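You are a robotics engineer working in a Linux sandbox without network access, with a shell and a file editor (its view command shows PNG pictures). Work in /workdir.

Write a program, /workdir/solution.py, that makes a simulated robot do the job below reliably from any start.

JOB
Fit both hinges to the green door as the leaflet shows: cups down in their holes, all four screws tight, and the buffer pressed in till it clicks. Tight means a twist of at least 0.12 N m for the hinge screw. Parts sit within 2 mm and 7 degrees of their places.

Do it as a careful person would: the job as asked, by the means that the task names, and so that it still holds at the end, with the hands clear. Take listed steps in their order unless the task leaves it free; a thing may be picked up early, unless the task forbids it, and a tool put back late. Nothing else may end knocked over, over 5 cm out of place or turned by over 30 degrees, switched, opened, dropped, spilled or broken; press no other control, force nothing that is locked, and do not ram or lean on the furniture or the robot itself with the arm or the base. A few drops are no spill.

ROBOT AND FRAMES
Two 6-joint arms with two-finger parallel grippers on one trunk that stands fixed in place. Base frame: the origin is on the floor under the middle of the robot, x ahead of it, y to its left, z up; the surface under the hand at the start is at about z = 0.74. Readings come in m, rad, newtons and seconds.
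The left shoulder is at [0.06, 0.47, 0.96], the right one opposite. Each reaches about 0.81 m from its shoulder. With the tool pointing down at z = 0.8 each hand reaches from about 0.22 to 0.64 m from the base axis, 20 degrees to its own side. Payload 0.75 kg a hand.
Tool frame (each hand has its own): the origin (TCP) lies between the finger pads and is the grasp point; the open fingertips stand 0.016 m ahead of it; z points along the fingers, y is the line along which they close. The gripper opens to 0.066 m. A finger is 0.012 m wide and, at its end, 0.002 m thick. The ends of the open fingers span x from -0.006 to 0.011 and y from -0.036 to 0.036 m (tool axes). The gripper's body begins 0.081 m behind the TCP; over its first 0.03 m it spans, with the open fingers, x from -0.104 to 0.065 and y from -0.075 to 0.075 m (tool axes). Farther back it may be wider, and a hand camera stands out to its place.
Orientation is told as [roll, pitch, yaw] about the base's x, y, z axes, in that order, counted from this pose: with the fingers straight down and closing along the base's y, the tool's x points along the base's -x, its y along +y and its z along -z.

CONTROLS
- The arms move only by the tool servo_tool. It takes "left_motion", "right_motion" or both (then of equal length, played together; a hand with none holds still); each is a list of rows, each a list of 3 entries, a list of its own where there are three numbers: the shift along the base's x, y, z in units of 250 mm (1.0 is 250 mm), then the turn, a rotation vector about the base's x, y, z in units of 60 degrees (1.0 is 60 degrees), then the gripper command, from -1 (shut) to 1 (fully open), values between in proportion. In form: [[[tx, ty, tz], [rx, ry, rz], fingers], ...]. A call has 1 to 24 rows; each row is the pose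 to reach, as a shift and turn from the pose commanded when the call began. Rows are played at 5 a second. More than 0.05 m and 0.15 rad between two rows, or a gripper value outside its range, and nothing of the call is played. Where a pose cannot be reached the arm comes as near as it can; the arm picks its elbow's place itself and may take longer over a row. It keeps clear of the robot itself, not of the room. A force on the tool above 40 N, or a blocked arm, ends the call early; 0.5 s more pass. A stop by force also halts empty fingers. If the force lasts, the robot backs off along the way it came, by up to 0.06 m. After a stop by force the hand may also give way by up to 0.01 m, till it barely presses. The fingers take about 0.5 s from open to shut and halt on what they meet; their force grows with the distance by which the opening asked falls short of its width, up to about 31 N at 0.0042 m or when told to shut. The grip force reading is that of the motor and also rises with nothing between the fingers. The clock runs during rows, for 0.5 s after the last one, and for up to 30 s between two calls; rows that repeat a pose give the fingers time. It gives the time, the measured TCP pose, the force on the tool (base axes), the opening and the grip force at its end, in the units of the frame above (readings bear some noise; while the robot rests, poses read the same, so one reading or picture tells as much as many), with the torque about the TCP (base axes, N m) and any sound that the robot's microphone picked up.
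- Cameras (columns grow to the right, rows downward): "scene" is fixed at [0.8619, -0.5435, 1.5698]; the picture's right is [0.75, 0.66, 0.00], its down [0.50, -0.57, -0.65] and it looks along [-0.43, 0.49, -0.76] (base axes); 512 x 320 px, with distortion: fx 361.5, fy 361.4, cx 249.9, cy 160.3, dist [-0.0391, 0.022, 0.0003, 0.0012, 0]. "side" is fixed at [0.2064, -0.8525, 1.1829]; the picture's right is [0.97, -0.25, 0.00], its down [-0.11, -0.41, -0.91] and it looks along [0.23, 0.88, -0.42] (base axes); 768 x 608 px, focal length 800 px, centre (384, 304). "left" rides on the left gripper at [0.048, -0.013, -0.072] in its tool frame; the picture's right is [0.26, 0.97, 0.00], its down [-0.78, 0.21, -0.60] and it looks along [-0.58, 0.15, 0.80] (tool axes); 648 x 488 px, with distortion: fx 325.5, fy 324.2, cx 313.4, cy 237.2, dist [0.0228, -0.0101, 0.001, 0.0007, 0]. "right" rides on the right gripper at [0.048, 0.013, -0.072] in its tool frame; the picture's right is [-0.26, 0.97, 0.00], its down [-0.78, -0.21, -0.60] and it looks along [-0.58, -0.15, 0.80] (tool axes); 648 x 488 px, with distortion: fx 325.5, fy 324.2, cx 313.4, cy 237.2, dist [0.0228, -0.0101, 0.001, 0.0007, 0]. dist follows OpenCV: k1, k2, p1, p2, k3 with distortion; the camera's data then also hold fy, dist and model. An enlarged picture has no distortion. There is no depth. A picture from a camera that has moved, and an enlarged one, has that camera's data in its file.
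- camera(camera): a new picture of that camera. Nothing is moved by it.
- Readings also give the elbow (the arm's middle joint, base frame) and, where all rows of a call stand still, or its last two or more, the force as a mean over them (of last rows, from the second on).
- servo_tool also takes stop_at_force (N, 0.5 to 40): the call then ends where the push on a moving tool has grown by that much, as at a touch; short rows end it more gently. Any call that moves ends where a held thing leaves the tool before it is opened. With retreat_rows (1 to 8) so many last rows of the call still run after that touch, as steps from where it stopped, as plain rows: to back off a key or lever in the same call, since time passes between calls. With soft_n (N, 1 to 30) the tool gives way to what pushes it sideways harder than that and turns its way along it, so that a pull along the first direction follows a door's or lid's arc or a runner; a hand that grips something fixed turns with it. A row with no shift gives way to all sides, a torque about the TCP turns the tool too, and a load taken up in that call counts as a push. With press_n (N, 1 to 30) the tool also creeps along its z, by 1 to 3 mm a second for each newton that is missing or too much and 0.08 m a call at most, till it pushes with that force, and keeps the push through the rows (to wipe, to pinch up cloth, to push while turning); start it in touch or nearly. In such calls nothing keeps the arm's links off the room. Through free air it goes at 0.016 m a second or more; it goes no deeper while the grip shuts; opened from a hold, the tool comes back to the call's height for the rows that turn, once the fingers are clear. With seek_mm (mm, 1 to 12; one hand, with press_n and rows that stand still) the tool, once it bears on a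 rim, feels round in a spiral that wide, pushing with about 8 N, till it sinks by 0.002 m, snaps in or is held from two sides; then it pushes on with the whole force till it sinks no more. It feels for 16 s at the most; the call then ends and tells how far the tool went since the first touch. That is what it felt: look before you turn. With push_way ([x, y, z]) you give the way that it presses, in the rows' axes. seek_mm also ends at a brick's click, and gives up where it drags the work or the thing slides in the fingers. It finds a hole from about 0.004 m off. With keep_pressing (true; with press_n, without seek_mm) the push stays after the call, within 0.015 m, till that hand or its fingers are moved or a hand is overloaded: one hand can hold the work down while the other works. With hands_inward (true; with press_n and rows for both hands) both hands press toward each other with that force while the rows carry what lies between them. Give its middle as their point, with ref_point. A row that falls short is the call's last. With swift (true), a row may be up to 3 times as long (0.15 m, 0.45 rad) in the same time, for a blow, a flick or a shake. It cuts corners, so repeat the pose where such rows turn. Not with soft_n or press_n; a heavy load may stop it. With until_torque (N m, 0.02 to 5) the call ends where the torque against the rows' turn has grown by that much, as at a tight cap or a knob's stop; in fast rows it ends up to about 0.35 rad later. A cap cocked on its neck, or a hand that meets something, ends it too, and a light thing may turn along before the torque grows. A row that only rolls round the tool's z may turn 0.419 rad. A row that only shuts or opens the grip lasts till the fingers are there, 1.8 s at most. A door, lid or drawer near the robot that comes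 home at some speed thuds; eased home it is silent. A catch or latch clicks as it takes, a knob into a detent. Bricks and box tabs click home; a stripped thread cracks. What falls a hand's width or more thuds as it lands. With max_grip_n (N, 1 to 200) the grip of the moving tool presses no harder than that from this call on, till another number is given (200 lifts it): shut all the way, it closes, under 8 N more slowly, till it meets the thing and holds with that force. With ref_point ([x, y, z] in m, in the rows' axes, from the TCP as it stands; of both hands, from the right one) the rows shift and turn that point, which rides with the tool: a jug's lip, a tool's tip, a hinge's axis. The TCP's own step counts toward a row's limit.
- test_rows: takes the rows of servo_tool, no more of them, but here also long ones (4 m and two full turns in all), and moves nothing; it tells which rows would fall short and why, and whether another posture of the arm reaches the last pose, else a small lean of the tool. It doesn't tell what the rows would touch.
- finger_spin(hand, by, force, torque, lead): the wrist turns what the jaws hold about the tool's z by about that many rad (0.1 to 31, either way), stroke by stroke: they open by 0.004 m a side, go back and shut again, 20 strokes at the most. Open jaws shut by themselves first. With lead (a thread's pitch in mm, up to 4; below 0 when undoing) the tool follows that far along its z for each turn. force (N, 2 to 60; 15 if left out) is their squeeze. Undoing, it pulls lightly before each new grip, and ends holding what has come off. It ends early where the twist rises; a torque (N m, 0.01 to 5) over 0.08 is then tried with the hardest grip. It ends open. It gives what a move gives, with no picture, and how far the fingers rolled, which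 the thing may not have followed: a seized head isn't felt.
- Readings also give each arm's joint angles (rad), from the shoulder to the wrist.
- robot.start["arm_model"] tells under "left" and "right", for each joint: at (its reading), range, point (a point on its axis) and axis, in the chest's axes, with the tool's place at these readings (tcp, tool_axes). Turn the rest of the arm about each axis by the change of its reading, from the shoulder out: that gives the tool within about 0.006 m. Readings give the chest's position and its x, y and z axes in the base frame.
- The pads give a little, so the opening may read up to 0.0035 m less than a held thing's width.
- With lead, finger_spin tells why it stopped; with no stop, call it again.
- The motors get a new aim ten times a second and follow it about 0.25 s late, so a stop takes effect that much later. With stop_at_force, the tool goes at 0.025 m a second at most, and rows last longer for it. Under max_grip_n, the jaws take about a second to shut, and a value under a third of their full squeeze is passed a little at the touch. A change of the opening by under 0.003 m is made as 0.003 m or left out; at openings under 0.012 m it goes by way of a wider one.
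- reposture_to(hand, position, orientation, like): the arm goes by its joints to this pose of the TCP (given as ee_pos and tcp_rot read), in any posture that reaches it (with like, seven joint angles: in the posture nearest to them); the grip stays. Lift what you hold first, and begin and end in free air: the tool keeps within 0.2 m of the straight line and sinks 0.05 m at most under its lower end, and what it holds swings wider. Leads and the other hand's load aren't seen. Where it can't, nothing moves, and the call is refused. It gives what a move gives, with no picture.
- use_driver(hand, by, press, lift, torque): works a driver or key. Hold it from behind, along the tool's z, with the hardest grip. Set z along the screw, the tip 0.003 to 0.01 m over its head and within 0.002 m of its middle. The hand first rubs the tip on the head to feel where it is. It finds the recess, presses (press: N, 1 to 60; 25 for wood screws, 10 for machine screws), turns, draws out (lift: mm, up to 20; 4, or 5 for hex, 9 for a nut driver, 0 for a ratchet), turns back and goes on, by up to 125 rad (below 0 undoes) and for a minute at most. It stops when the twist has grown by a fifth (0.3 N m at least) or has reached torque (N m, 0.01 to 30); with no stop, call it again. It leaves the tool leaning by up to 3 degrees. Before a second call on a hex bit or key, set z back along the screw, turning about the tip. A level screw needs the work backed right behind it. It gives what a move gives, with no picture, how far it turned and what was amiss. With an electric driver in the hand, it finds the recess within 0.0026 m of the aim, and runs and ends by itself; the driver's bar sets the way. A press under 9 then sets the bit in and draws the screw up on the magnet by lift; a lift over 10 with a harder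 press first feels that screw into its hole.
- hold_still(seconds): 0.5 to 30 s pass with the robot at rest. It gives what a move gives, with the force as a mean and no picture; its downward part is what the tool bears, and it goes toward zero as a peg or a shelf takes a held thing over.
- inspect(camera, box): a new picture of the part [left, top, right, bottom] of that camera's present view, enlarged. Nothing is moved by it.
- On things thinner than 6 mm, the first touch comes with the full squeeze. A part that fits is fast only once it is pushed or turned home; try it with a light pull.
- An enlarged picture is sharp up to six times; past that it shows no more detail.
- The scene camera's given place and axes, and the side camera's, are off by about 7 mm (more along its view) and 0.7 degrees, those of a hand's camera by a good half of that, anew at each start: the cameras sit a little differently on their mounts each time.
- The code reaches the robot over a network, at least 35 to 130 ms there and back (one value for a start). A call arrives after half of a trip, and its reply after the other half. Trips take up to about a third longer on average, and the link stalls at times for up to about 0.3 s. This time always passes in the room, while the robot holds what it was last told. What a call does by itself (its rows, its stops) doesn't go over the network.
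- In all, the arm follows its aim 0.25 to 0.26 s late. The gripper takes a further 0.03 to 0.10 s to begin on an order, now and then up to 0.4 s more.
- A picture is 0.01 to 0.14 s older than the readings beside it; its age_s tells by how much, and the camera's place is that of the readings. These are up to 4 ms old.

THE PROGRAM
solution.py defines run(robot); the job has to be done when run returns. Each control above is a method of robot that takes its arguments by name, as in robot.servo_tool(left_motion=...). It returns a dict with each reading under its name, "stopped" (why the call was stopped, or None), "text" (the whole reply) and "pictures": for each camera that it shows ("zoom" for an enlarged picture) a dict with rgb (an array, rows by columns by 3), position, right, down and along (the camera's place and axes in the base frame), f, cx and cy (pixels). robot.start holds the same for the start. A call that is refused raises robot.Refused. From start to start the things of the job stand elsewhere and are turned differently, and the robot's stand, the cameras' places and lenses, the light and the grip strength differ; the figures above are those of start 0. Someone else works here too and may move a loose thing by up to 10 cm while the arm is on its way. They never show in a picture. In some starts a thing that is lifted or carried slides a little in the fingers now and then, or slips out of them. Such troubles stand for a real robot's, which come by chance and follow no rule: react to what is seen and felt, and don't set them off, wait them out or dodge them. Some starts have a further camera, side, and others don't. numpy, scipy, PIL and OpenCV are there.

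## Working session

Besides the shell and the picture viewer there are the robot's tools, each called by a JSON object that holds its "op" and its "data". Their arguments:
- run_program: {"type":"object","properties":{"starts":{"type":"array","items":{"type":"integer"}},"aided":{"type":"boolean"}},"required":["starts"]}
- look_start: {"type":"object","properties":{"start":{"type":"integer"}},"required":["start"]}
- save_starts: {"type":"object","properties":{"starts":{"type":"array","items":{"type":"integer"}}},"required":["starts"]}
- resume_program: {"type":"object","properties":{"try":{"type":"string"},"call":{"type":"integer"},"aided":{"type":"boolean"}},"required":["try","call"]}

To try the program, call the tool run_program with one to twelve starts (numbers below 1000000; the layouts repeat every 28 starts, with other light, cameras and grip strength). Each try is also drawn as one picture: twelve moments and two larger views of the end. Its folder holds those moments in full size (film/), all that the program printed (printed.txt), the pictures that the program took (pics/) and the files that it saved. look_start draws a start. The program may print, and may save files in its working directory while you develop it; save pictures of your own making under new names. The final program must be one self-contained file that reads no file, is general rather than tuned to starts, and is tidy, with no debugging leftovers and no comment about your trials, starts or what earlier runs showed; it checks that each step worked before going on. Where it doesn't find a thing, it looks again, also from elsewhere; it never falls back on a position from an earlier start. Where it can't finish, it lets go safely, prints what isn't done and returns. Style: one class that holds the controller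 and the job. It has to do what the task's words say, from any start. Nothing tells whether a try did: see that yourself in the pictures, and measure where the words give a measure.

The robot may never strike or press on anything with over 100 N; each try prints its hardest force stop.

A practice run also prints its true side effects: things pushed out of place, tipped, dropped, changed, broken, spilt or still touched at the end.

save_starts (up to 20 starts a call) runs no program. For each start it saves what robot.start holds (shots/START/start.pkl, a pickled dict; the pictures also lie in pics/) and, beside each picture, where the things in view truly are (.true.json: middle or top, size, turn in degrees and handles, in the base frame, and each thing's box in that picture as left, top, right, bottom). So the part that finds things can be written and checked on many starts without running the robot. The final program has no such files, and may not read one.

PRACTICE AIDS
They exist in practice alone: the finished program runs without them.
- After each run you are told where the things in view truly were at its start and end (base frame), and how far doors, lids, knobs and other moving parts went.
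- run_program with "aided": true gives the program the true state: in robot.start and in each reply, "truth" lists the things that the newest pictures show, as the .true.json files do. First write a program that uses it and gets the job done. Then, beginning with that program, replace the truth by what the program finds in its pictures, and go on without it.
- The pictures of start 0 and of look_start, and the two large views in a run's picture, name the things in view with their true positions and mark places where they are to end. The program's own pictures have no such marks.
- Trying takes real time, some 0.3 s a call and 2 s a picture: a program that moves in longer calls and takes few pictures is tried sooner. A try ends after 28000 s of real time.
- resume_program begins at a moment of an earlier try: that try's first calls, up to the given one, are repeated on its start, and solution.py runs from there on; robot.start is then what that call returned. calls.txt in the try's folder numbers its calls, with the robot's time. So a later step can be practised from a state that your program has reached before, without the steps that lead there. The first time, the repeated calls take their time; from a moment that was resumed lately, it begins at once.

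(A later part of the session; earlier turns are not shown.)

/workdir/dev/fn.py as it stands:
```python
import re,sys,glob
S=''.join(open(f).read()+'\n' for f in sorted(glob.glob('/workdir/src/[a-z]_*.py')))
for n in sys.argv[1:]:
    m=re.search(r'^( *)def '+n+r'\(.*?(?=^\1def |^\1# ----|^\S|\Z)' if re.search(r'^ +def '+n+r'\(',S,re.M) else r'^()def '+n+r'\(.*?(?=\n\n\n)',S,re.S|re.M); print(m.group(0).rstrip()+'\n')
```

View /workdir/tmp/a.png

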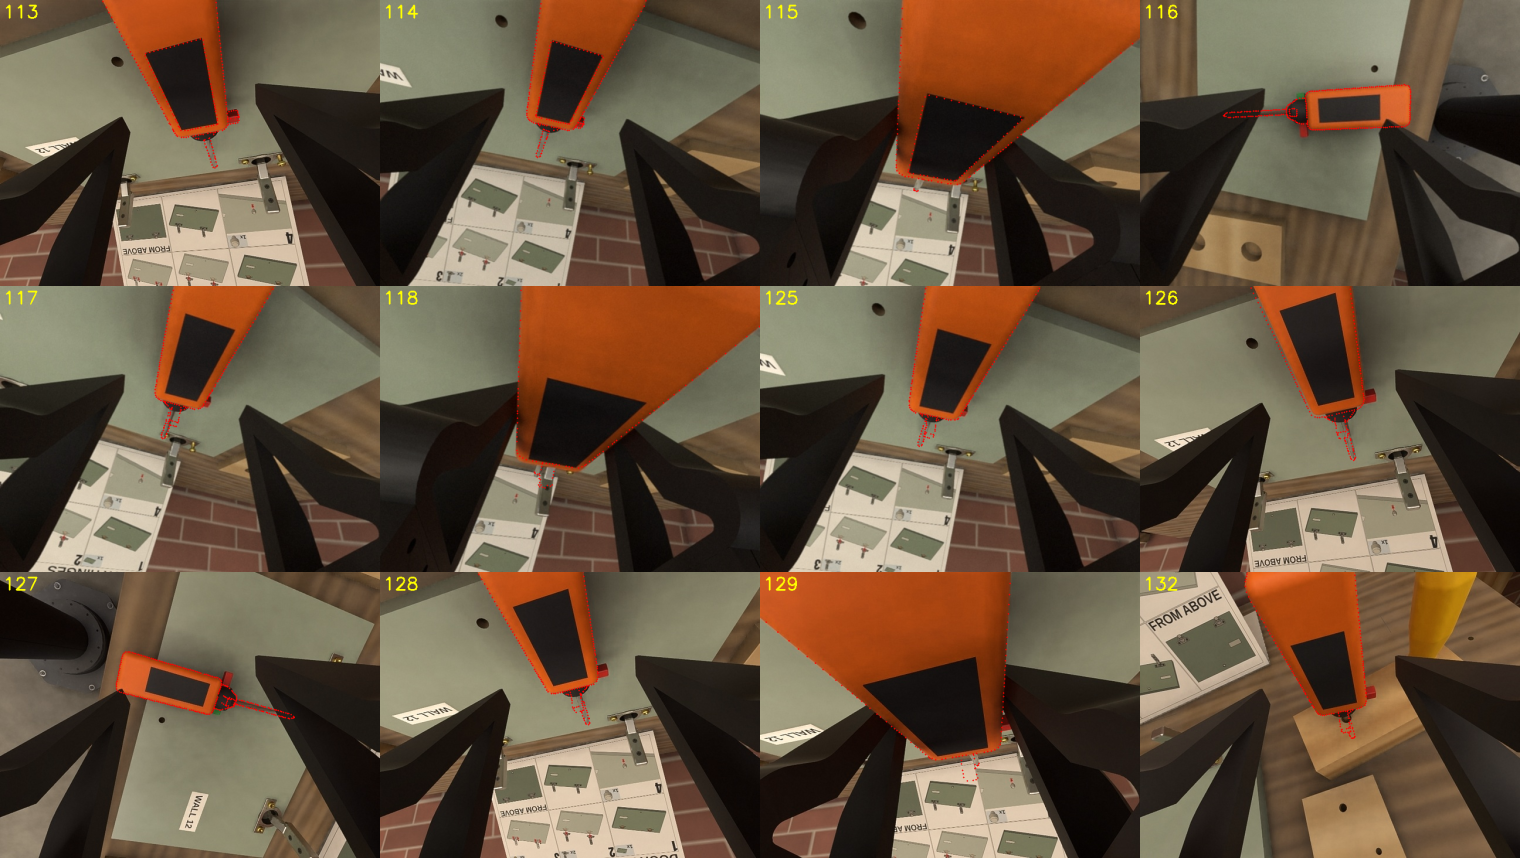

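```bash
cd /workdir && wc -l src/* && python dev/fn.py examine best_fit follow_edges is_orange
```

```text
   302 src/a_geometry.py
   311 src/b_shapes.py
   311 src/c_vision.py
   286 src/d_motion.py
   493 src/e_look.py
   313 src/f_handle.py
   569 src/g_job.py
  2585 total
    def examine(self, arm, thing, point, again=False):
        """Look closely round a point for a thing: as it was just seen, resting in a usual way, or leaning."""
        kind, score, pose = thing.kind, 0, None
        reach = 0.012 + kind.size / 4
        picture = self.picture(arm, point, kind.size + 2 * reach)
        margins = [-kind.size / 9] + [CUP_RADIUS] * kind.round      # by a step, a small thing may be on either level

        def unknown(pose):
            return not any(alike(picture, kind, pose, other.pose)
                           for other in self.things if other.kind is kind and other is not thing)

        for group in (None, kind.rests, kind.leanings, kind.rests):
            levels = {float(self.level(point[:2], margin)) for margin in margins}
            poses = [thing.pose] * again if group is None else [
                resting(kind, rz(angle) @ attitude, *point[:2], level)
                for level in levels for attitude in group for angle in circle(36)]
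            poses = [*filter(unknown, sweep(picture, kind, poses, reach, 12))] if poses and score < 0.6 else []
            merit, fitted = self.best_fit(picture, thing, poses, 2.0) if poses else (0, None)
            if merit > score and unknown(fitted):
                score, pose = merit, fitted
            if score > 0.3:
                point = carry(pose, kind.middle)
        if kind is BUFFER and pose is not None:           # corners of white paper look much like it
            paper = coloured(picture, "white") * (1 - coloured(picture, "green"))
            score *= sample(paper, project(picture, carry(pose, kind.middle) + lathe((18, 0)))).mean() < 0.35
        thing.score = score
        if score > kind.least:
            thing.pose = pose
        return score > kind.least

    def best_fit(self, picture, thing, poses, loose=1.0):
        """The best fit to a picture from some first guesses, as a score and a pose.

        A usual way of resting is preferred, and a pose that floats or sinks counts for less.
        """
        kind = thing.kind
        windows = np.array([3, 2, 1.3, 0.8, 0.6]) * kind.reach

        def fits(poses, tilt, height):
            doubt = np.r_[tilt, tilt, 0.15, 0.005, 0.005, height] * loose
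            return [self.follow_edges(picture, thing, kind if loose > 1 else shaded(kind), pose, doubt, windows)
                    for pose in poses]

        def merit(fit):
            score = fit.score * min(fit.share / (0.35 if loose > 1 else 0.1), 1)
            if kind is HINGE and loose > 1:               # its flange alone fits any straight edge
                score = min(score, fit.evenness + 0.1)
            return score - np.clip(25 * (abs(self.gap(kind, fit.pose)) - 0.002), 0, 0.3)

        def rested(poses):
            poses = [at_rest(kind, pose) for pose in poses]
            return [self.ground(picture, kind, pose) for pose in poses if pose is not None]

        free = sorted(fits(poses, 0.05, 0.003), key=merit)[-3:]
        seated = fits(rested(poses + [fit.pose for fit in free]), 0.003, 0.0007)
        for _ in range(3 * (kind is HINGE and loose > 1)):
            best = max(free, key=merit).pose
            pivot = shift(best[:3, 3])
            free += fits([self.ground(picture, kind, pivot @ rz(a) @ ry(0.13) @ rz(-a) @ inv(pivot) @ best)
                          for a in circle(6)], 0.05, 0.002)
        return max([(merit(fit), fit.pose) for fit in seated] + [(merit(fit) - 0.08, fit.pose) for fit in free],
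                   key=lambda result: result[0])

    def follow_edges(self, picture, thing, kind, pose, doubt, windows):
        """Track a thing in a picture, with regard to what may stand before it."""
        others = [(other.kind, other.pose) for other in [self.door, *self.things] if other is not thing
                  and other.kind.size > 0.05 and not other.lost and norm(other.pose[:2, 3] - pose[:2, 3]) < 0.3]
        fit = track(picture, kind, pose, doubt, windows, others=others)
        if thing.kind is DRIVER:
            fit.score *= is_orange(picture, fit.pose)
        return fit

def is_orange(picture, pose):
    """One if the driver's handle at this pose would cover mostly orange pixels, else less."""
    pixels = project(picture, carry(pose, HANDLE))
    seen = sample(unhindered(picture), pixels)
    return min(2 * seen @ sample(coloured(picture, "orange"), pixels) / max(seen.sum(), 6), 1)
```

```bash
cd /workdir && cat src/b_shapes.py && cat dev/t56.py && cat dev/hx.py
```

```text
# ------------------------------------------------------------------------------------ shapes

def lathe(*profile, at=(0, 0), sides=24):
    """Corners of a body turned about z from (radius, height) pairs."""
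    return MM * np.array([[at[0] + r * np.cos(a), at[1] + r * np.sin(a), z]
                          for r, z in profile for a in circle(sides)])


def cuboid(xs, ys, zs, rounding=0.0):
    corners = np.array([[x, y, z] for x in xs for y in ys for z in zs], float)
    bulge = np.vstack([np.eye(3), (1 - np.eye(3)) * 0.707]) - 1
    points = corners[:, None] + np.sign(corners - corners.mean(0))[:, None] * rounding * bulge
    return MM * np.unique(points.reshape(-1, 3), axis=0)


def pinches(frames, leans, width, opening, depth, flips=(1, -1), cost=0.0, fine=True, slant=0.0):
    """Grips across each frame's y, the fingers leaning from its -z toward its x.

    With flip 1 the camera rides on the side of the frame's z, with -1 on the other.  Only fine
    grips serve to put a thing in its final place; the camera has to see that place past the thing.
    """
    point = np.array([PAD, 0, depth * MM])
    return [Record(tool=frame @ ry(-lean * DEG) @ DOWN @ rz(np.pi * (flip * (lean or 1) > 0)) @ shift(-point),
                   point=point, span=width * MM, opening=opening * MM, cost=cost + slant * (lean - leans[0]) ** 2,
                   fine=fine and (flip > 0 or abs(lean) < 50 or norm(frame[:3, 3]) < 0.02))
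            for frame in frames for lean in leans for flip in flips]


def any_way(middle, rest, width, opening, depth):
    """Rough grips from all sides on a small thing that lies on its side; slanted ones cost more."""
    return [grip for angle in circle(16) for grip in
            pinches([shift(0, 0, middle * MM) @ inv(rest) @ rz(angle)], (0, 20, 40, 55), width, opening, depth,
                    cost=0.8 + 1.2 * np.sin(2 * angle) ** 2 + 0.5 * np.sin(angle) ** 2, fine=False)]


def by_the_stem(width):
    """Rough grips on a small thing that stands on its head."""
    return pinches([shift(0, 0, 0.004)], (125, 135, 145, 160, 180), width, 24, 13, fine=False)


def touches():
    """Tool poses that rest the lowest edge of the shut fingertips on the origin."""
    result = []
    for lean in both_ways(8, 16, 24, 32, 40) + [0, 48]:
        point = np.array([PAD + 0.005 * np.sign(lean), 0, 0.016])
        result += [Record(tool=rz(azimuth) @ DOWN @ ry(-lean * DEG) @ shift(-point), point=point, cost=abs(lean) / 60)
                   for azimuth in circle(16)]
    return result


def shape(name, look, parts, marks=(), spacing=1.5 * MM, middle=None, flat=False, **more):
    """A rigid thing made of convex parts, with outlines (marks) drawn on its faces.

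    Its edges are kept as points with their direction and the normals of the two faces there.
    """
    rows, planes = [], []

    def add(a, b, first, second, outward, sharp):
        count = max(1, round(norm(b - a) / spacing))
        along = (b - a) / norm(b - a)
        outward = outward - along * (outward @ along)
        rows.extend(np.r_[a + (b - a) * (i + 0.5) / count, along, first, second, outward / norm(outward), sharp]
                    for i in range(count))

    for part in parts:
        hull = ConvexHull(part)
        planes.append(np.unique(hull.equations.round(6), axis=0))
        for i, (corners, neighbours) in enumerate(zip(hull.simplices, hull.neighbors)):
            for k, j in enumerate(neighbours):
                first, second = hull.equations[[i, j], :3]
                a, b = part[np.delete(corners, k)]
                if j > i and first @ second < 0.9999:
                    add(a, b, first, second, a - part.mean(0), look != "brass" and first @ second < 0.5)
    for outline, normal in marks:
        for a, b in zip(outline, np.roll(outline, -1, 0)):
            add(a, b, normal, normal, outline.mean(0) - a, True)
    rows, corners = np.array(rows), np.vstack(parts)
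    far = ((rows[:, :3] - rows[:, :3].mean(0)) ** 2).sum(1)
    hull = [rows[0, :3]]
    for _ in range(40):
        hull.append(rows[norm(rows[:, None, :3] - hull, axis=2).min(1).argmax(), :3])
    return Record(name=name, look=look, flat=flat, spacing=spacing, parts=parts, marks=list(marks), planes=planes,
                  corners=corners, hull=np.array(hull), size=norm(np.ptp(corners, axis=0)),
                  points=rows[:, :3], along=rows[:, 3:6], first=rows[:, 6:9], second=rows[:, 9:12],
                  outward=rows[:, 12:15], sharp=rows[:, 15] > 0, weights=0.5 + 0.5 * far / far.mean(),
                  middle=np.array(middle) * MM if middle else (corners.min(0) + corners.max(0)) / 2,
                  boxes=[(shift((p.min(0) + p.max(0)) / 2), np.ptp(p, axis=0) / 2) for p in parts], **more)


def resting(kind, attitude, x, y, level):
    """Pose of a thing turned as given, its middle over x, y and its lowest point on a level."""
    middle = carry(attitude, kind.middle)
    return shift(x - middle[0], y - middle[1], level - carry(attitude, kind.corners)[:, 2].min()) @ attitude


def attitudes(*angles):
    """Attitudes from a tilt and a roll about the thing's own z, in degrees."""
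    return [ry(lean * DEG) @ rz(roll * DEG) for lean, roll in angles]


def both_ways(*leans):
    return [sense * lean for lean in leans for sense in (1, -1)]


BOARD = 0.018                                             # thickness of the door and the flat blocks
CUPS = [shift(0.107, y, 0) for y in (-0.1148, 0.1148)]    # in the door's frame: x to its hinge edge, z from its top
CUP_DEPTH, CUP_RADIUS = 0.0115, 0.0177
EYES = [np.array([-0.0095, y, 0]) for y in (-0.024, 0.024)]   # screw holes in the hinge's frame
PILOTS = [cup @ shift(eye) for cup in CUPS for eye in EYES]
BUFFER_HOLE = shift(-0.105, 0, 0)
PATCHES = [cuboid((-36, -5), (-171, -96), (0, 0))] + [    # the door's label and its large holes
    lathe((24, 0)) + cup[:3, 3] for cup in CUPS]
RECESS = np.array([0, 0, 0.015])                          # where the bit's tip bears in a screw
TIGHT = -0.0115                                           # depth of a tight screw's tip
BLADE = np.array([-0.0202, 0, 0])                         # the rim of a hinge's flange, opposite its arm
BUFFER_TOP = np.array([0, 0, 0.02])
MOUTH = np.array([0, 0, 0.064])                           # of the driver's hole, in the tool block's frame

# Where a fingertip can move the door along a line through its middle: in a cup's hole, at an edge,
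# or hooked into the buffer's hole.
PUSHES = [Record(at=np.array(at), way=-LEVEL * at / norm(at[:2]), hook=False) for at in (
    *((0.107, y, -0.008) for y in both_ways(0.1148)), *((-0.146, y, -0.011) for y in (-0.06, 0, 0.06)),
    *((x, y, -0.011) for x in (-0.09, 0, 0.09) for y in both_ways(0.2145)))]
PUSHES += [Record(at=np.array([-0.104, 0, -0.004]), way=np.array([-1.0, 0, 0]), hook=True)]

DOOR = shape(
    "door", "green", [cuboid((-130, 130), (-198.5, 198.5), (-18, 0))],
    [(lathe((17.7, 0), sides=48) + cup[:3, 3], UP) for cup in CUPS]
    + [(lathe((2.6, 0), sides=12) + carry(cup, eye), UP) for cup in CUPS for eye in EYES]
    + [(lathe((4, 0), sides=16) + BUFFER_HOLE[:3, 3], UP)],
    spacing=2.5 * MM, flat=True, wells=[cup[:3, 3] for cup in CUPS])

# Each thing that is handled also has:
#   rests, leanings   attitudes in which it lies by itself, or against something
#   wobble            the tilt up to which it is taken to be in one of its rests
#   places            the rests in which it may be laid down, with the risk of each
#   spins             turns about its axis that closing fingers give it while it stands
#   lift, back        how far it is lifted, and how far the hand draws back from it
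#   reach, least      scale of the search for its edges, and the share of them that has to fit
#   mouth, sink       heights between which its tip is in its hole's mouth, and how deep it is aimed there

HINGE = shape(
    "hinge", "any",
    [cuboid((11, 25.7), (-8.5, 8.5), (16.1, 74), 2.2),
     carry(shift(0.006, 0, 0) @ ry(20 * DEG), cuboid((-3.5, 3.5), (-6.8, 6.8), (0, 24))),
     lathe((15.6, -11.5), (17.1, -10), (17.1, 0), sides=32), lathe((20.2, 0), (20.2, 1.5), sides=32),
     cuboid((-18.1, -0.8), (17, 32.8), (0, 1.5)), cuboid((-18.1, -0.8), (-32.8, -17), (0, 1.5)),
     cuboid((-18.1, -13.8), (-17, 17), (0, 1.5))],
    [(lathe((3.5, 1.5), sides=16) + eye, UP) for eye in EYES] + [(lathe((14.3, 1.5), sides=32), UP)]
    + [(carry(shift(0.011, 0, z) @ ry(90 * DEG), lathe((3.4, 0), sides=16)), np.array([-1.0, 0, 0]))
       for z in (0.0378, 0.058)],
    rests=attitudes((0, 0), (90, 0), (90, 47), (90, -47), (114, 180)), places={0: 1.5, 1: 0},
    leanings=attitudes(*((13, roll) for roll in range(0, 360, 60)), (60, 0), (75, 0), (70, 47), (70, -47),
                       (100, 180), (130, 180), *((107, roll) for roll in range(-90, 91, 30))),
    spins=both_ways(0, 12), round=False, mass=0.08, lift=0.035, back=0.05, wobble=0.07, reach=1.3, least=0.38,
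    grips=pinches([shift(0.0184, 0, 0.058)], range(-85, 86, 10), 17, 44, 7)
    + pinches([shift(0.0184, 0, 0.058)], [*range(-145, -34, 10), *range(35, 106, 10)], 17, 44, 12, cost=0.3)
    + pinches([shift(0.0184, 0, 0.062) @ rz(90 * DEG)], range(-85, 86, 10), 17, 44, 7, cost=0.4)
    + pinches([shift(0.0184, 0, 0.058) @ rz(roll * DEG) for roll in (43, -43)],
              range(35, 116, 10), 19, 44, 11, fine=False)
    + pinches([shift(0, 0, -0.005) @ rx(90 * DEG) @ ry(90 * DEG)],
              range(80, 281, 20), 13, 32, 23, cost=1.2, fine=False)
    + pinches([shift(0, 0, -0.007) @ rz(roll * DEG) for roll in (0, 43, -43)],
              both_ways(115, 135, 155), 34, 52, 10, cost=1.5, fine=False)
    + pinches([shift(0, 0, -0.007) @ rz(roll * DEG) @ rx(skew * DEG)
               for roll, skew in ((65, -15), (-65, 15), (22, -15), (-22, 15), (22, 0), (-22, 0))],
              (115, 135, 155), 34, 62, 12, cost=2, fine=False)
    + pinches([shift(0.0184, 0, 0.036) @ rz(roll * DEG) for roll in (0, 43, -43)],
              (55, 75, 90), 19, 36, 11, cost=0.7, fine=False))

SCREW = shape(
    "screw", "brass", [lathe((5.3, 13.1), (5.3, 15.7), (4.1, 17)), lathe((2, 0.2), (2.75, 1.4), (2.75, 13.1))],
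    spacing=0.7 * MM, rests=[ry(76.7 * DEG), ry(np.pi)], leanings=[np.eye(4)], places={0: 0}, spins=range(0, 360, 15),
    round=True, mass=0, lift=0.025, back=0.035, wobble=0.2, reach=0.6, least=0.45,
    mouth=(-0.0028, 0.0007), sink=0.0013,
    grips=pinches([shift(0, 0, 0.014)], range(32, 53, 5), 10, 24, 13, (-1,), slant=0.011)
    + pinches([shift(0, 0, 0.014) @ rx(skew * DEG) for skew in both_ways(14)],
              range(32, 53, 5), 10, 24, 13, (-1,), 0.8, slant=0.011)
    + any_way(9, ry(76.7 * DEG), 12.5, 27, 13.5) + by_the_stem(4.5))

BUFFER = shape(
    "buffer", "white", [lathe((8, 9.5), (8, 16.5), (5.8, 20)), lathe((3, 0), (4, 2), (4, 9.5))],
    spacing=0.9 * MM, rests=[ry(90 * DEG), ry(np.pi)], leanings=[np.eye(4)], places={0: 0}, spins=range(0, 360, 15),
    round=True, mass=0, lift=0.025, back=0.035, wobble=0.2, reach=0.6, least=0.45,
    mouth=(-0.012, -0.0018), sink=0.004,
    grips=pinches([shift(0, 0, 0.014)], range(35, 71, 5), 14, 28, 12, (-1,), slant=0.002)
    + any_way(11, ry(90 * DEG), 15, 30, 12) + by_the_stem(6.5))

DRIVER = shape(
    "driver", "any",
    [cuboid((-21, 21), (-21, 21), (112.3, 220.4), 5.5), lathe((7.5, 86), (15, 100), (15, 112.3)),
     cuboid((-31.3, 21), (-3.7, 3.7), (98, 106)), lathe((0.8, 0), (3.1, 6), (3.1, 86), sides=12)],
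    [(MM * np.array([[-13.5, y, 125.4], [13.5, y, 125.4], [13.5, y, 190.5], [-13.5, y, 190.5]]),
      np.array([0, y / 21, 0])) for y in (-21, 21)],
    spacing=2 * MM, middle=(0, 0, 150), rests=[ry(90 * DEG), rx(90 * DEG), rx(-90 * DEG)], leanings=[],
    places={0: 0, 1: 0.5, 2: 0.5}, spins=both_ways(0, 5, 12, 24), round=False, mass=0.37, lift=0.03, back=0.05,
    wobble=0.09, reach=2, least=0.42,
    grips=[grip for spin, cost in ((0, 0), (90, 0.5)) for flip in (1, -1)
           for lean, more in ((55, 1), (65, 0.25), (75, 0), (85, 0.6), (95, 0.6), (110, 0.6), (125, 0.6))
           for grip in pinches([shift(0, 0, 0.15) @ rz(spin * DEG)],
                               both_ways(lean), 42, 66, 6, (flip,), cost + more)])

HANDLE = lathe(*((17, z) for z in range(114, 220, 20)), sides=8)          # points within the driver's handle
BIT = shape("bit", "any", DRIVER.parts, spacing=0.8 * MM, flat=True)      # for close views of the driver's front
FLANGE = shape("flange", "any", HINGE.parts, HINGE.marks, 0.8 * MM, flat=True)
HOLE = shape("hole", "any", [lathe((4, -0.05), (4, 0), sides=32)], spacing=0.4 * MM)
EDGE = shape("edge", "green", DOOR.parts, spacing=MM, flat=True)
RIM = Record(planes=[ConvexHull(carry(shift(-0.005, 0, 0), lathe((36, -2), (36, 4)))).equations])
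BLOCK_ALONE = shape("block", "any", [cuboid((-35, 35), (-137, 53), (-6, 64))], [(lathe((5, 64)), UP)], spacing=2 * MM)
TOOL_BLOCK = shape("tool block", "tan", BLOCK_ALONE.parts + [lathe((16, 64), (16, 190), at=(0, -84), sides=8)],
                   spacing=1)                             # with the hand driver that stands in it
HINGE_BLOCK = shape("hinge block", "tan", [cuboid((-100, 100), (-55, 55), (0, 18))],
                    spacing=4 * MM, flat=True, wells=[(-0.05, 0, 0), (0.05, 0, 0)])
SCREW_BLOCK = shape("screw block", "tan", [cuboid((-70, 70), (-45, 45), (0, 18))],
                    spacing=4 * MM, flat=True, wells=[])
LEAFLET = shape("leaflet", "white", [carry(ry(-61 * DEG), cuboid((0, 305), (-204, 204), (-4, 0))),
                                     cuboid((0, 170), (-204, 204), (0, 3))], spacing=6 * MM)
LEAFLET.boxes[0] = ry(-61 * DEG) @ shift(0.152, 0, -0.03), np.array([0.155, 0.205, 0.032])


# ---------------------------------------------------------------------------------- planning

TRIES, STEPS = 12, 150                                    # failures allowed in each step of the job; steps in all
PATIENCE = 5400                                           # seconds after which no further step is begun
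SEARCHES = 4                                              # vain searches before a thing is given up
FIRMLY, LIGHTLY = 200, 13                                 # limits of the grip's force
DRAW = 0.09                                               # lift that frees the driver from its block and the hinges
OVERHANG = 0.105                                          # how far the door may be drawn toward the table's edge
REGRIP = 2.5                                              # cost of laying a thing down and taking it again
SURVEY = ((0.5, 0.0, -45, 15, 0), (0.62, 0.15, -30, 20, 1.5), (0.68, 0.38, -10, 20, -1.5), (0.45, 0.5, 20, 5, 0),
          (0.42, 0.22, -45, 5, 2.3))                      # the left arm's views: x, y, azimuth, tilt, wrist roll
CLOSER = ((0.08, 0.1, 50, 0), (0.05, 0, 45, 2.4),
          (-0.06, 0.08, 30, -2.4))                        # views of the door: x, y, tilt, wrist roll
SPOTS = [(x, y) for x in (-0.09, -0.04, 0.02) for y in (-0.16, -0.11, -0.06, 0, 0.05, 0.11, 0.16)
         if norm([x + 0.105, y]) > 0.04 and (x < -0.05 or y > -0.08)]     # on the door, clear of holes and label
< truncated lines 236-277 >
...nical(kind, pose)
    middle = carry(pose, kind.middle)
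    for rest in kind.rests:
        tilt = np.cross(pose[:3, :3] @ rest[2, :3], UP)
        if norm(tilt) < kind.wobble and pose[2, :3] @ rest[2, :3] > 0:
            return shift(middle) @ turn(tilt) @ shift(-middle) @ pose
    return None


def rolled(pose, degrees=range(0, 360, 15)):
    return np.array([pose @ rz(angle * DEG) for angle in degrees])


def stances(thing):
    """Poses in which a thing may be gripped: one that stands turns into the closing fingers."""
    pose = canonical(thing.kind, thing.pose)
    spins = np.array(thing.kind.spins if abs(pose[2, 2]) > 0.95 else [0])
    return rolled(pose, spins), (not thing.kind.round) * abs(spins) / 15


def behind(thing):
    """Poses in which a tilted hinge stands on the table just beyond a thing, as seen from the nearer shoulder."""
    x, y, _ = carry(thing.pose, thing.kind.middle)
    azimuth = np.arctan2(y - np.copysign(SHOULDER[1], y), x - SHOULDER[0])
    poses = [rz(azimuth + swing * DEG) @ shift(0.018, 0, 0) @ ry(-tilt * DEG) @ shift(-BLADE)
             for swing in (0, 15, -15) for tilt in (52, 60, 70)]
    return np.array([shift(x, y, TABLE - carry(pose, HINGE.corners)[:, 2].min()) @ pose for pose in poses])


def runs(kind, tools, lift):
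    """For each tool pose at a thing: that pose, the pose drawn back, and the pose lifted."""
    return np.stack([shift(0, 0, 0.004) @ tools, shift(0, 0, 0.004) @ tools @ shift(0, 0, -kind.back),
                     shift(0, 0, lift) @ tools], -3)


from us import *
def upic(F,run,n,arm=None):
    f={k:f for k,t,f in shots(run)}[n]; J=json.load(open(f[:-3]+'json'))
    pose=camera_pose(J)
    best=None
    for a in F.arms:
        read=pose@inv(a.camera); q,c=inverse(a.side,read[None])
        if arm and a.name!=arm: continue
        k=c[:,0].argmin()
        if best is None or c[k,0]<best[0]: best=(c[k,0],a,q[k,0])
    _,a,q=best
    p=Record(rgb=cv2.imread(f)[...,::-1].copy(),f=J['f'],centre=np.array([J['cx'],J['cy']]),pose=pose,blinds=[],cache={},read=q,opening=OPEN,tint=a.tint)
    return F.place_picture(a,p),a
if __name__=='__main__':
    F=revive('073_start1049'); F.table=F.door.pose
    S=[t for t in F.things if t.kind is SCREW]
    F.move_door(shift(.5105,-.001,.758)@rz(-1.1*DEG))
    thing=min(S,key=lambda t:norm(t.pose[:2,3]-[.606,-.09])); thing.seat=None
    st=min(S,key=lambda t:norm(t.pose[:2,3]-[.606,-.14])); st.pose=shift(0,0,.0125)@st.pose
    ims=[]; point=np.array([.620,-.131,.761])
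    for n,t,f in shots('072_start1049'):
        if not 2060<t<2460: continue
        p,a=upic(F,'072_start1049',n,'right')
        u=project(p,point)
        if not(100<u[0]<548 and 80<u[1]<408 and scale(p,point)>5000): continue
        F.picture=lambda *a:p; thing.pose=shift(point)
        t0=time.time(); r=F.examine(a,thing,point)
        print(n,r,'%.2f'%thing.score,mm(carry(thing.pose,SCREW.middle)),'tilt %.0f'%(np.arccos(thing.pose[2,2])/DEG),'%.1fs'%(time.time()-t0))
        im=draw(p,SCREW,thing.pose); cv2.putText(im,str(n),(5,30),0,1,(255,255,0),2); ims.append(im)
    sheet(ims[:16],cols=4,w=380)
import pickle,time,json,glob,traceback,os
from sol import *
import sol
np.set_printoptions(linewidth=200,suppress=True,precision=2)
def sheet(ims,name='a',cols=4,w=384):
    ims=[cv2.resize(np.ascontiguousarray(i if i.ndim==3 else np.dstack([i]*3)),(w,int(round(w*ims[0].shape[0]/ims[0].shape[1]))),interpolation=cv2.INTER_AREA) for i in ims]
    while len(ims)%cols: ims.append(ims[0]*0)
    cv2.imwrite('/workdir/tmp/'+name+'.png',np.vstack([np.hstack(ims[i:i+cols]) for i in range(0,len(ims),cols)])[...,::-1])
def log(*a):
    with open('log.txt','a') as f: print(*a,file=f)
def save(n,o): pickle.dump(o,open(n+'.pkl','wb'))
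def load(n): return pickle.load(open(n,'rb'))
def start_no(): return int(os.getcwd().split('start')[-1])
def truths(s):
    th={}
    for f in glob.glob(f'/workdir/shots/{s%28}/pics/*.true.json'):
        for t in json.load(open(f))['things']: th[(t['name'],tuple(t['centre']))]=t
    return list(th.values())
def offline(V):
    F=Fitter.__new__(Fitter); F.things=[]; F.table=F.door=F.unseen=None; F.rng=np.random.default_rng(0)
    F.arms=[Record(name=n,side=s,bias=np.zeros(6),mount=np.eye(4),camera=CAMERA[n],zero=np.zeros(6),views=v,held=None,opening=OPEN,trim=np.zeros(6),sense=0) for (n,s),v in zip(SIDES.items(),V)]; return F
def draw(p,kind,T,im=None,col=(255,0,0)):
    im=p.rgb.copy() if im is None else im
    for u in edges(p,kind,T)[1]:
        if abs(u).max()<3000: cv2.circle(im,tuple(u.round().astype(int).tolist()),1,col,-1)
    return im
def true_pose(t):
    c=np.array(t['centre']); n=t['name']
    if n=='concealed hinge': K,A=HINGE,rz((t['yaw']+90)*DEG)@ry(t['tilt']*DEG)
    elif n=='hinge screw': K,A=SCREW,rz(t['yaw']*DEG)@ry(t['tilt']*DEG)
    elif n=='door buffer': K,A=BUFFER,rz(t['yaw']*DEG)@ry(t['tilt']*DEG)
    elif n=='electric cross screwdriver': return DRIVER,shift(c-[0,0,.153])@rz((t['yaw']+90)*DEG)
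    elif n=='hinge block': return HINGE_BLOCK,shift(c[:2],TABLE)@rz((t['yaw']+90)*DEG)
    elif n=='screw block': return SCREW_BLOCK,shift(c[:2],TABLE)@rz((t['yaw']+90)*DEG)
    elif n=='wall unit door': return DOOR,shift(c[:2],TABLE+BOARD)@rz((t['yaw']+90)*DEG)
    else: return None,None
    return K,shift(c-carry(A,K.middle))@A
class Dev(Fitter):
    """harness: remembers truths and pictures"""
    def __init__(s,robot):
        s.th={}; s.dabs=[]; s.pics=[]; s.n=0; super().__init__(robot); s.t0=time.time()
    def call(s,c,**a):
        r=super().call(c,**a); s.n+=1; s.why=(r.get('stopped'),r.get('left_width'),r.get('right_width'))
        if c=='inspect' and 'truth' in r: s.now=r['truth']
        return r
    def picture(s,arm,point=None,size=None):
        p=super().picture(arm,point,size); s.pics.append(p); p.truth=getattr(s,'now',[]); p.point=point; p.arm=arm.name; p.n=s.n; return p
    def err(s,thing,truth=None):
        c=[(norm(carry(T,K.middle)-carry(thing.pose,K.middle)),T,t) for t in (truth or s.pics[-1].truth) for K,T in [true_pose(t)] if K is thing.kind]
        if not c: return 'no truth'
        d,T,t=min(c,key=lambda c:c[0]); K=thing.kind
        ang=np.arccos(np.clip(T[:3,2]@thing.pose[:3,2],-1,1))/DEG
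        return '%s d=%s axis %.1f yaw %.1f (tilt %s)'%(K.name,((carry(thing.pose,K.middle)-carry(T,K.middle))*1e3).round(1),ang,((heading(thing.pose)-heading(T))/DEG+180)%360-180,t['tilt'])
    def dump(s,name='state'):
        for a in s.arms: a.views=[]
        save(name,Record(arms=s.arms,things=s.things,door=s.door,driver=s.driver,block=s.block,n=s.n,dabs=s.dabs,drawn=s.drawn,table=s.table))
def relink(S):
    K={k.name:k for k in (DOOR,HINGE,SCREW,BUFFER,DRIVER,TOOL_BLOCK,HINGE_BLOCK,SCREW_BLOCK,LEAFLET)}
    for t in S.things+[S.door]: t.kind=K[t.kind.name]; t.tried=[]; t.lost=getattr(t,'lost',False); t.fast=getattr(t,'fast',False); t.stranded=False
    return S
import functools
def traced(cls,*names):
    for n in names:
        def mk(f,n):
            def g(s,*a,**k):
                r=f(s,*a,**k); getattr(s,'on_'+n)(r,*a,**k); return r
            return g
        setattr(cls,n,mk(getattr(cls,n),n))
def mm(v): return (np.asarray(v)*1e3).round(1)
class Trace(Dev):
    verbose=True
    def lg(s,*a): log('%3d'%s.n,*a)
    def tag(s,*items):
        s.pics[-1].over=getattr(s.pics[-1],'over',[])+[(k.name,T) for k,T in items if T is not None]
    def on_examine(s,r,arm,thing,point,*a,**k):
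        s.tag((thing.kind,thing.pose))
        if not r or s.unseen is None and len(s.things)>11: s.lg('examine',thing.kind.name,mm(point).round(),r,'%.2f'%thing.score)
    def refine(s,p,thing):
        T=thing.pose; r=super().refine(p,thing); s.tag((thing.kind,thing.pose)); m=thing.kind.middle
        s.lg('refine',thing.kind.name,r,'%.2f'%thing.score,'moved %.0f axis %.0f spin %.0f'%(1e3*norm(carry(T,m)-carry(thing.pose,m)),angle_between(T,thing.pose)/DEG,heading(inv(T)@thing.pose)/DEG),'pic',len(s.pics)-1); return r
    def on_check_hold(s,r,arm,*a):
        s.tag((arm.held.kind,s.pics[-1].tool@arm.grip.hold)); x=untwist(shift(-arm.grip.point)@arm.grip.hold@arm.grip.tool@shift(arm.grip.point))
        s.lg('hold',r,'%.2f'%arm.held.score,'w %.1f'%(s.width(arm)*1e3),(x[:3]/DEG).round(1),mm(x[3:]),'' if arm.grip.fine else 'ROUGH','pic',len(s.pics)-1)
    def on_fit_door(s,r,*a,**k): s.tag((DOOR,s.door.pose)); s.lg('door',r,'%.2f'%s.door.score,mm(s.door.pose[:2,3]),'%.2f'%(heading(s.door.pose)/DEG)+s.__dict__.pop('turn',''),'pic',len(s.pics)-1)
    def on_fit_hole(s,r,*a): s.on_fit_door(r)
    def on_choose_grip(s,r,thing,fg): arm,g,T,q=r; s.lg('grip',thing.kind.name,arm.name,'fine' if g.fine else 'rough','z',g.tool[:3,2].round(2),'x',g.tool[:3,0].round(1),'q',q.round(1))
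    def on_dab(s,r,arm,goal,point,way=None,deep=0,**k):
        s.dabs.append((arm.name,goal,np.array(point),way,deep,k.get('gain',.6),r,arm.trim.copy(),s.joints(arm),arm.held and arm.held.kind.name,s.n))
        if s.verbose: s.lg('   dab',mm(r),'deep',deep,s.readings.get('sounds') or '')
    def on_fingers(s,r,arm,opening,*a):
        if opening==0 and not arm.held: s.lg('   shut w %.1f'%(s.width(arm)*1e3))
    def on_servo(s,r,arm,*a,**k):
        if not r: s.lg('SHORT',[l for l in s.readings['text'].split('\n') if 'reach' in l],s.joints(arm).round(2))
    def on_take_aim(s,r,arm,*a): s.lg('take_aim',arm.jolted)
    def on_find_driver(s,r,*a):
        s.tag((DRIVER,s.driver.pose),(BLOCK_ALONE,s.block.pose)); s.lg('driver %.2f block %.2f'%(s.driver.score,s.block.score),s.err(s.driver),'block turn %.1f'%((heading(s.block.pose)-heading(s.driver.pose))/DEG),'pic',len(s.pics)-1)
    def on_spot_driver(s,r,*a): s.lg('spot',mm(r[:2,3]))
    def on_survey(s,r): s.lg('survey',[s.err(t,truths(start_no())) for t in s.things+[s.door] if t.kind.flat or t.kind is HINGE])
    def on_set_down(s,r,arm,*a): s.lg('set down')
    def tr(s,name,near):
        c=[t for t in s.pics[-1].truth if t['name']==name]
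        return min(((t['centre'],t['tilt']) for t in c),key=lambda t:norm(np.array(t[0])-near),default=None)
    def on_tip_over(s,r,arm,hole,*a): s.lg('tip',None if r is None else mm(r),s.tr('hinge screw' if arm.held.kind is SCREW else 'door buffer',s.tool(arm)[:3,3]))
    def on_stands(s,r,arm,t,*a): s.tag((t.kind,t.pose)); s.lg('stands',r,'%.2f'%t.score,s.tr('hinge screw' if t.kind is SCREW else 'door buffer',t.pose[:3,3]),'pic',len(s.pics)-1)
    def on_aim_bit(s,r,arm,t):
        T=s.pics[-1].tool@arm.grip.hold; s.tag((BIT,T),(SCREW,t.pose)); s.lg('aim',r,'bit %.2f screw %.2f'%(s.driver.score,t.score),mm(T[:3,3]-carry(t.pose,RECESS)),'pic',len(s.pics)-1)
    def on_bear_down(s,r,arm,goal,point,force,*a):
        if s.verbose: s.lg('   bear',force,'sank %.1f'%(r*1e3),mm(offset(goal,s.tool(arm),point)[:3]),'F',s.readings[arm.name+'_wrist_force'],s.readings[arm.name+'_ft_torque'][2],*[l for l in s.readings['text'].split('\n') if 'heard' in l.lower()])
    def on_push(s,r,arm,goal,point,force,*a,**k):
        if force<0: s.lg('   pull',force,mm(offset(goal,s.tool(arm),point)),'F',s.readings[arm.name+'_wrist_force'],s.readings[arm.name+'_ft_torque'])
        if getattr(s,'pl',None): s.lg('   plough',mm(offset(s.pl[0],s.tool(arm),point)[:3]),'lead',mm((goal-s.pl[0])[:3,3]),'F',s.readings[arm.name+'_wrist_force'])
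    def plough(s,arm,goal,point,way,force):
        s.lg('plough',arm.name,mm(carry(goal,point)),mm(way),goal[:3,2].round(2)); s.pl=(goal,)
        try: super().plough(arm,goal,point,way,force)
        finally: s.pl=None
    def on_press_on(s,r,arm,d): s.lg('   press_on %.1f'%(d*1e3))
    def on_feel_level(s,r,arm,*a): s.lg('   level',mm(arm.bias))
    def on_shove(s,r,arm,goal): s.lg('   shove',mm(offset(goal,s.tool(arm))))
    def on_fit_flange(s,r,p,h,*a): s.tag((HINGE,h.pose)); s.turn=' hinge %.1f %s'%(heading(h.seat)/DEG,[t['yaw']+90 for t in p.truth if t['name']=='wall unit door' or t['name']=='concealed hinge' and norm(t['centre']-h.pose[:3,3])<.06])
    def on_seated(s,r,h,cup,*a): s.tag((HINGE,h.pose)); e=getattr(h,'error',np.zeros(6)); s.lg('seated',r,'%.2f'%h.score,(e[:3]/DEG).round(1),mm(e[3:]),[ (t['centre'],t['yaw'],t['tilt']) for t in s.pics[-1].truth if t['name'] in ('concealed hinge','wall unit door')])
    def report(s,e): s.lg('FAIL',e,'|',s.why if 'left the' in str(e) else '' if isinstance(e,RuntimeError) else traceback.format_exc()[-900:])
    def follow(s,arm,path):
        st=Record(path=np.array(path),q0=s.joints(arm),side=arm.side,balls=s.balls(arm),boxes=s.obstacles(),n=s.n)
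        try: return super().follow(arm,path)
        except RuntimeError as e:
            st.q1=s.joints(arm); st.text=s.readings['text']; save('stop%d'%s.n,st); raise
    def attempt(s,m,*a):
        if s.n>getattr(s,"limit",1100): sol.TRIES=0; raise SystemError('call limit')
        s.lg('STEP',next((p[0] for p in s.pending() if p[1]==m),''),m.__name__,'t=%.0f real=%.0f'%(s.readings['t'],time.time()-s.t0))
        r=super().attempt(m,*a); s.flush(); return r
    def flush(s):
        for i,p in enumerate(s.pics):
            if p is not None and not getattr(p,'stored',0):
                p.stored=1; q=Record(**{**vars(p),'cache':{}}); q.rgb=cv2.imencode('.jpg',p.rgb,[1,95])[1]; save('p%03d'%i,q)
            if p is not None and i<len(s.pics)-2: s.pics[i]=None
    def restore(s,path):
        S=relink(load(path)); lens=[a.lens for a in s.arms]
        s.arms,s.things,s.door,s.driver,s.block,s.n=S.arms,S.things,S.door,S.driver,S.block,S.n; s.drawn=getattr(S,'drawn',s.drawn)
    def __init__(s,robot):
        if 'left' not in robot.start.get('pictures',{}): robot.start.setdefault('pictures',{}).update(left=None,right=None)
        super().__init__(robot); sol.print=lambda *a: s.report(a[1]) if len(a)>1 else None
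    def check(s,name):
        pics,s.pics=s.pics,[]; s.dump(name); s.pics=pics; s.lg('CHECKPOINT',name)
traced(Trace,'fit_hole','press_on','push','shove','fit_flange','find_driver','spot_driver','survey','fingers','servo','take_aim','examine','check_hold','fit_door','choose_grip','dab','set_down','seated','tip_over','stands','aim_bit','bear_down')
def pic(run,i):
    p=load(glob.glob(f'/workdir/runs/{run}*')[0]+'/p%03d.pkl'%i); p.rgb=cv2.imdecode(p.rgb,1); return p
def show(run,idx,cols=4,w=480):
    K={k.name:k for k in (DOOR,HINGE,SCREW,BUFFER,DRIVER,BIT,TOOL_BLOCK,BLOCK_ALONE)}; ims=[]
    for i in idx:
        r,i=i if isinstance(i,tuple) else (run,i)
        p=pic(r,i); im=p.rgb.copy()
        for (n,T),c in zip(getattr(p,'over',[])[::-1],((255,0,0),(0,0,255),(0,255,255))): draw(p,K[n],T,im,c)
        cv2.putText(im,str(i),(5,30),0,1,(255,255,0),2); ims.append(im)
    sheet(ims,cols=cols,w=w)
def revive(run,name='state'):
    S=relink(load(glob.glob(f'/workdir/runs/{run}*')[0]+f'/{name}.pkl'))
    F=offline([[],[]]); F.arms,F.things,F.door,F.driver,F.block,F.unseen=S.arms,S.things,S.door,S.driver,S.block,None
    F.joints=lambda arm:PARKED; return F
```

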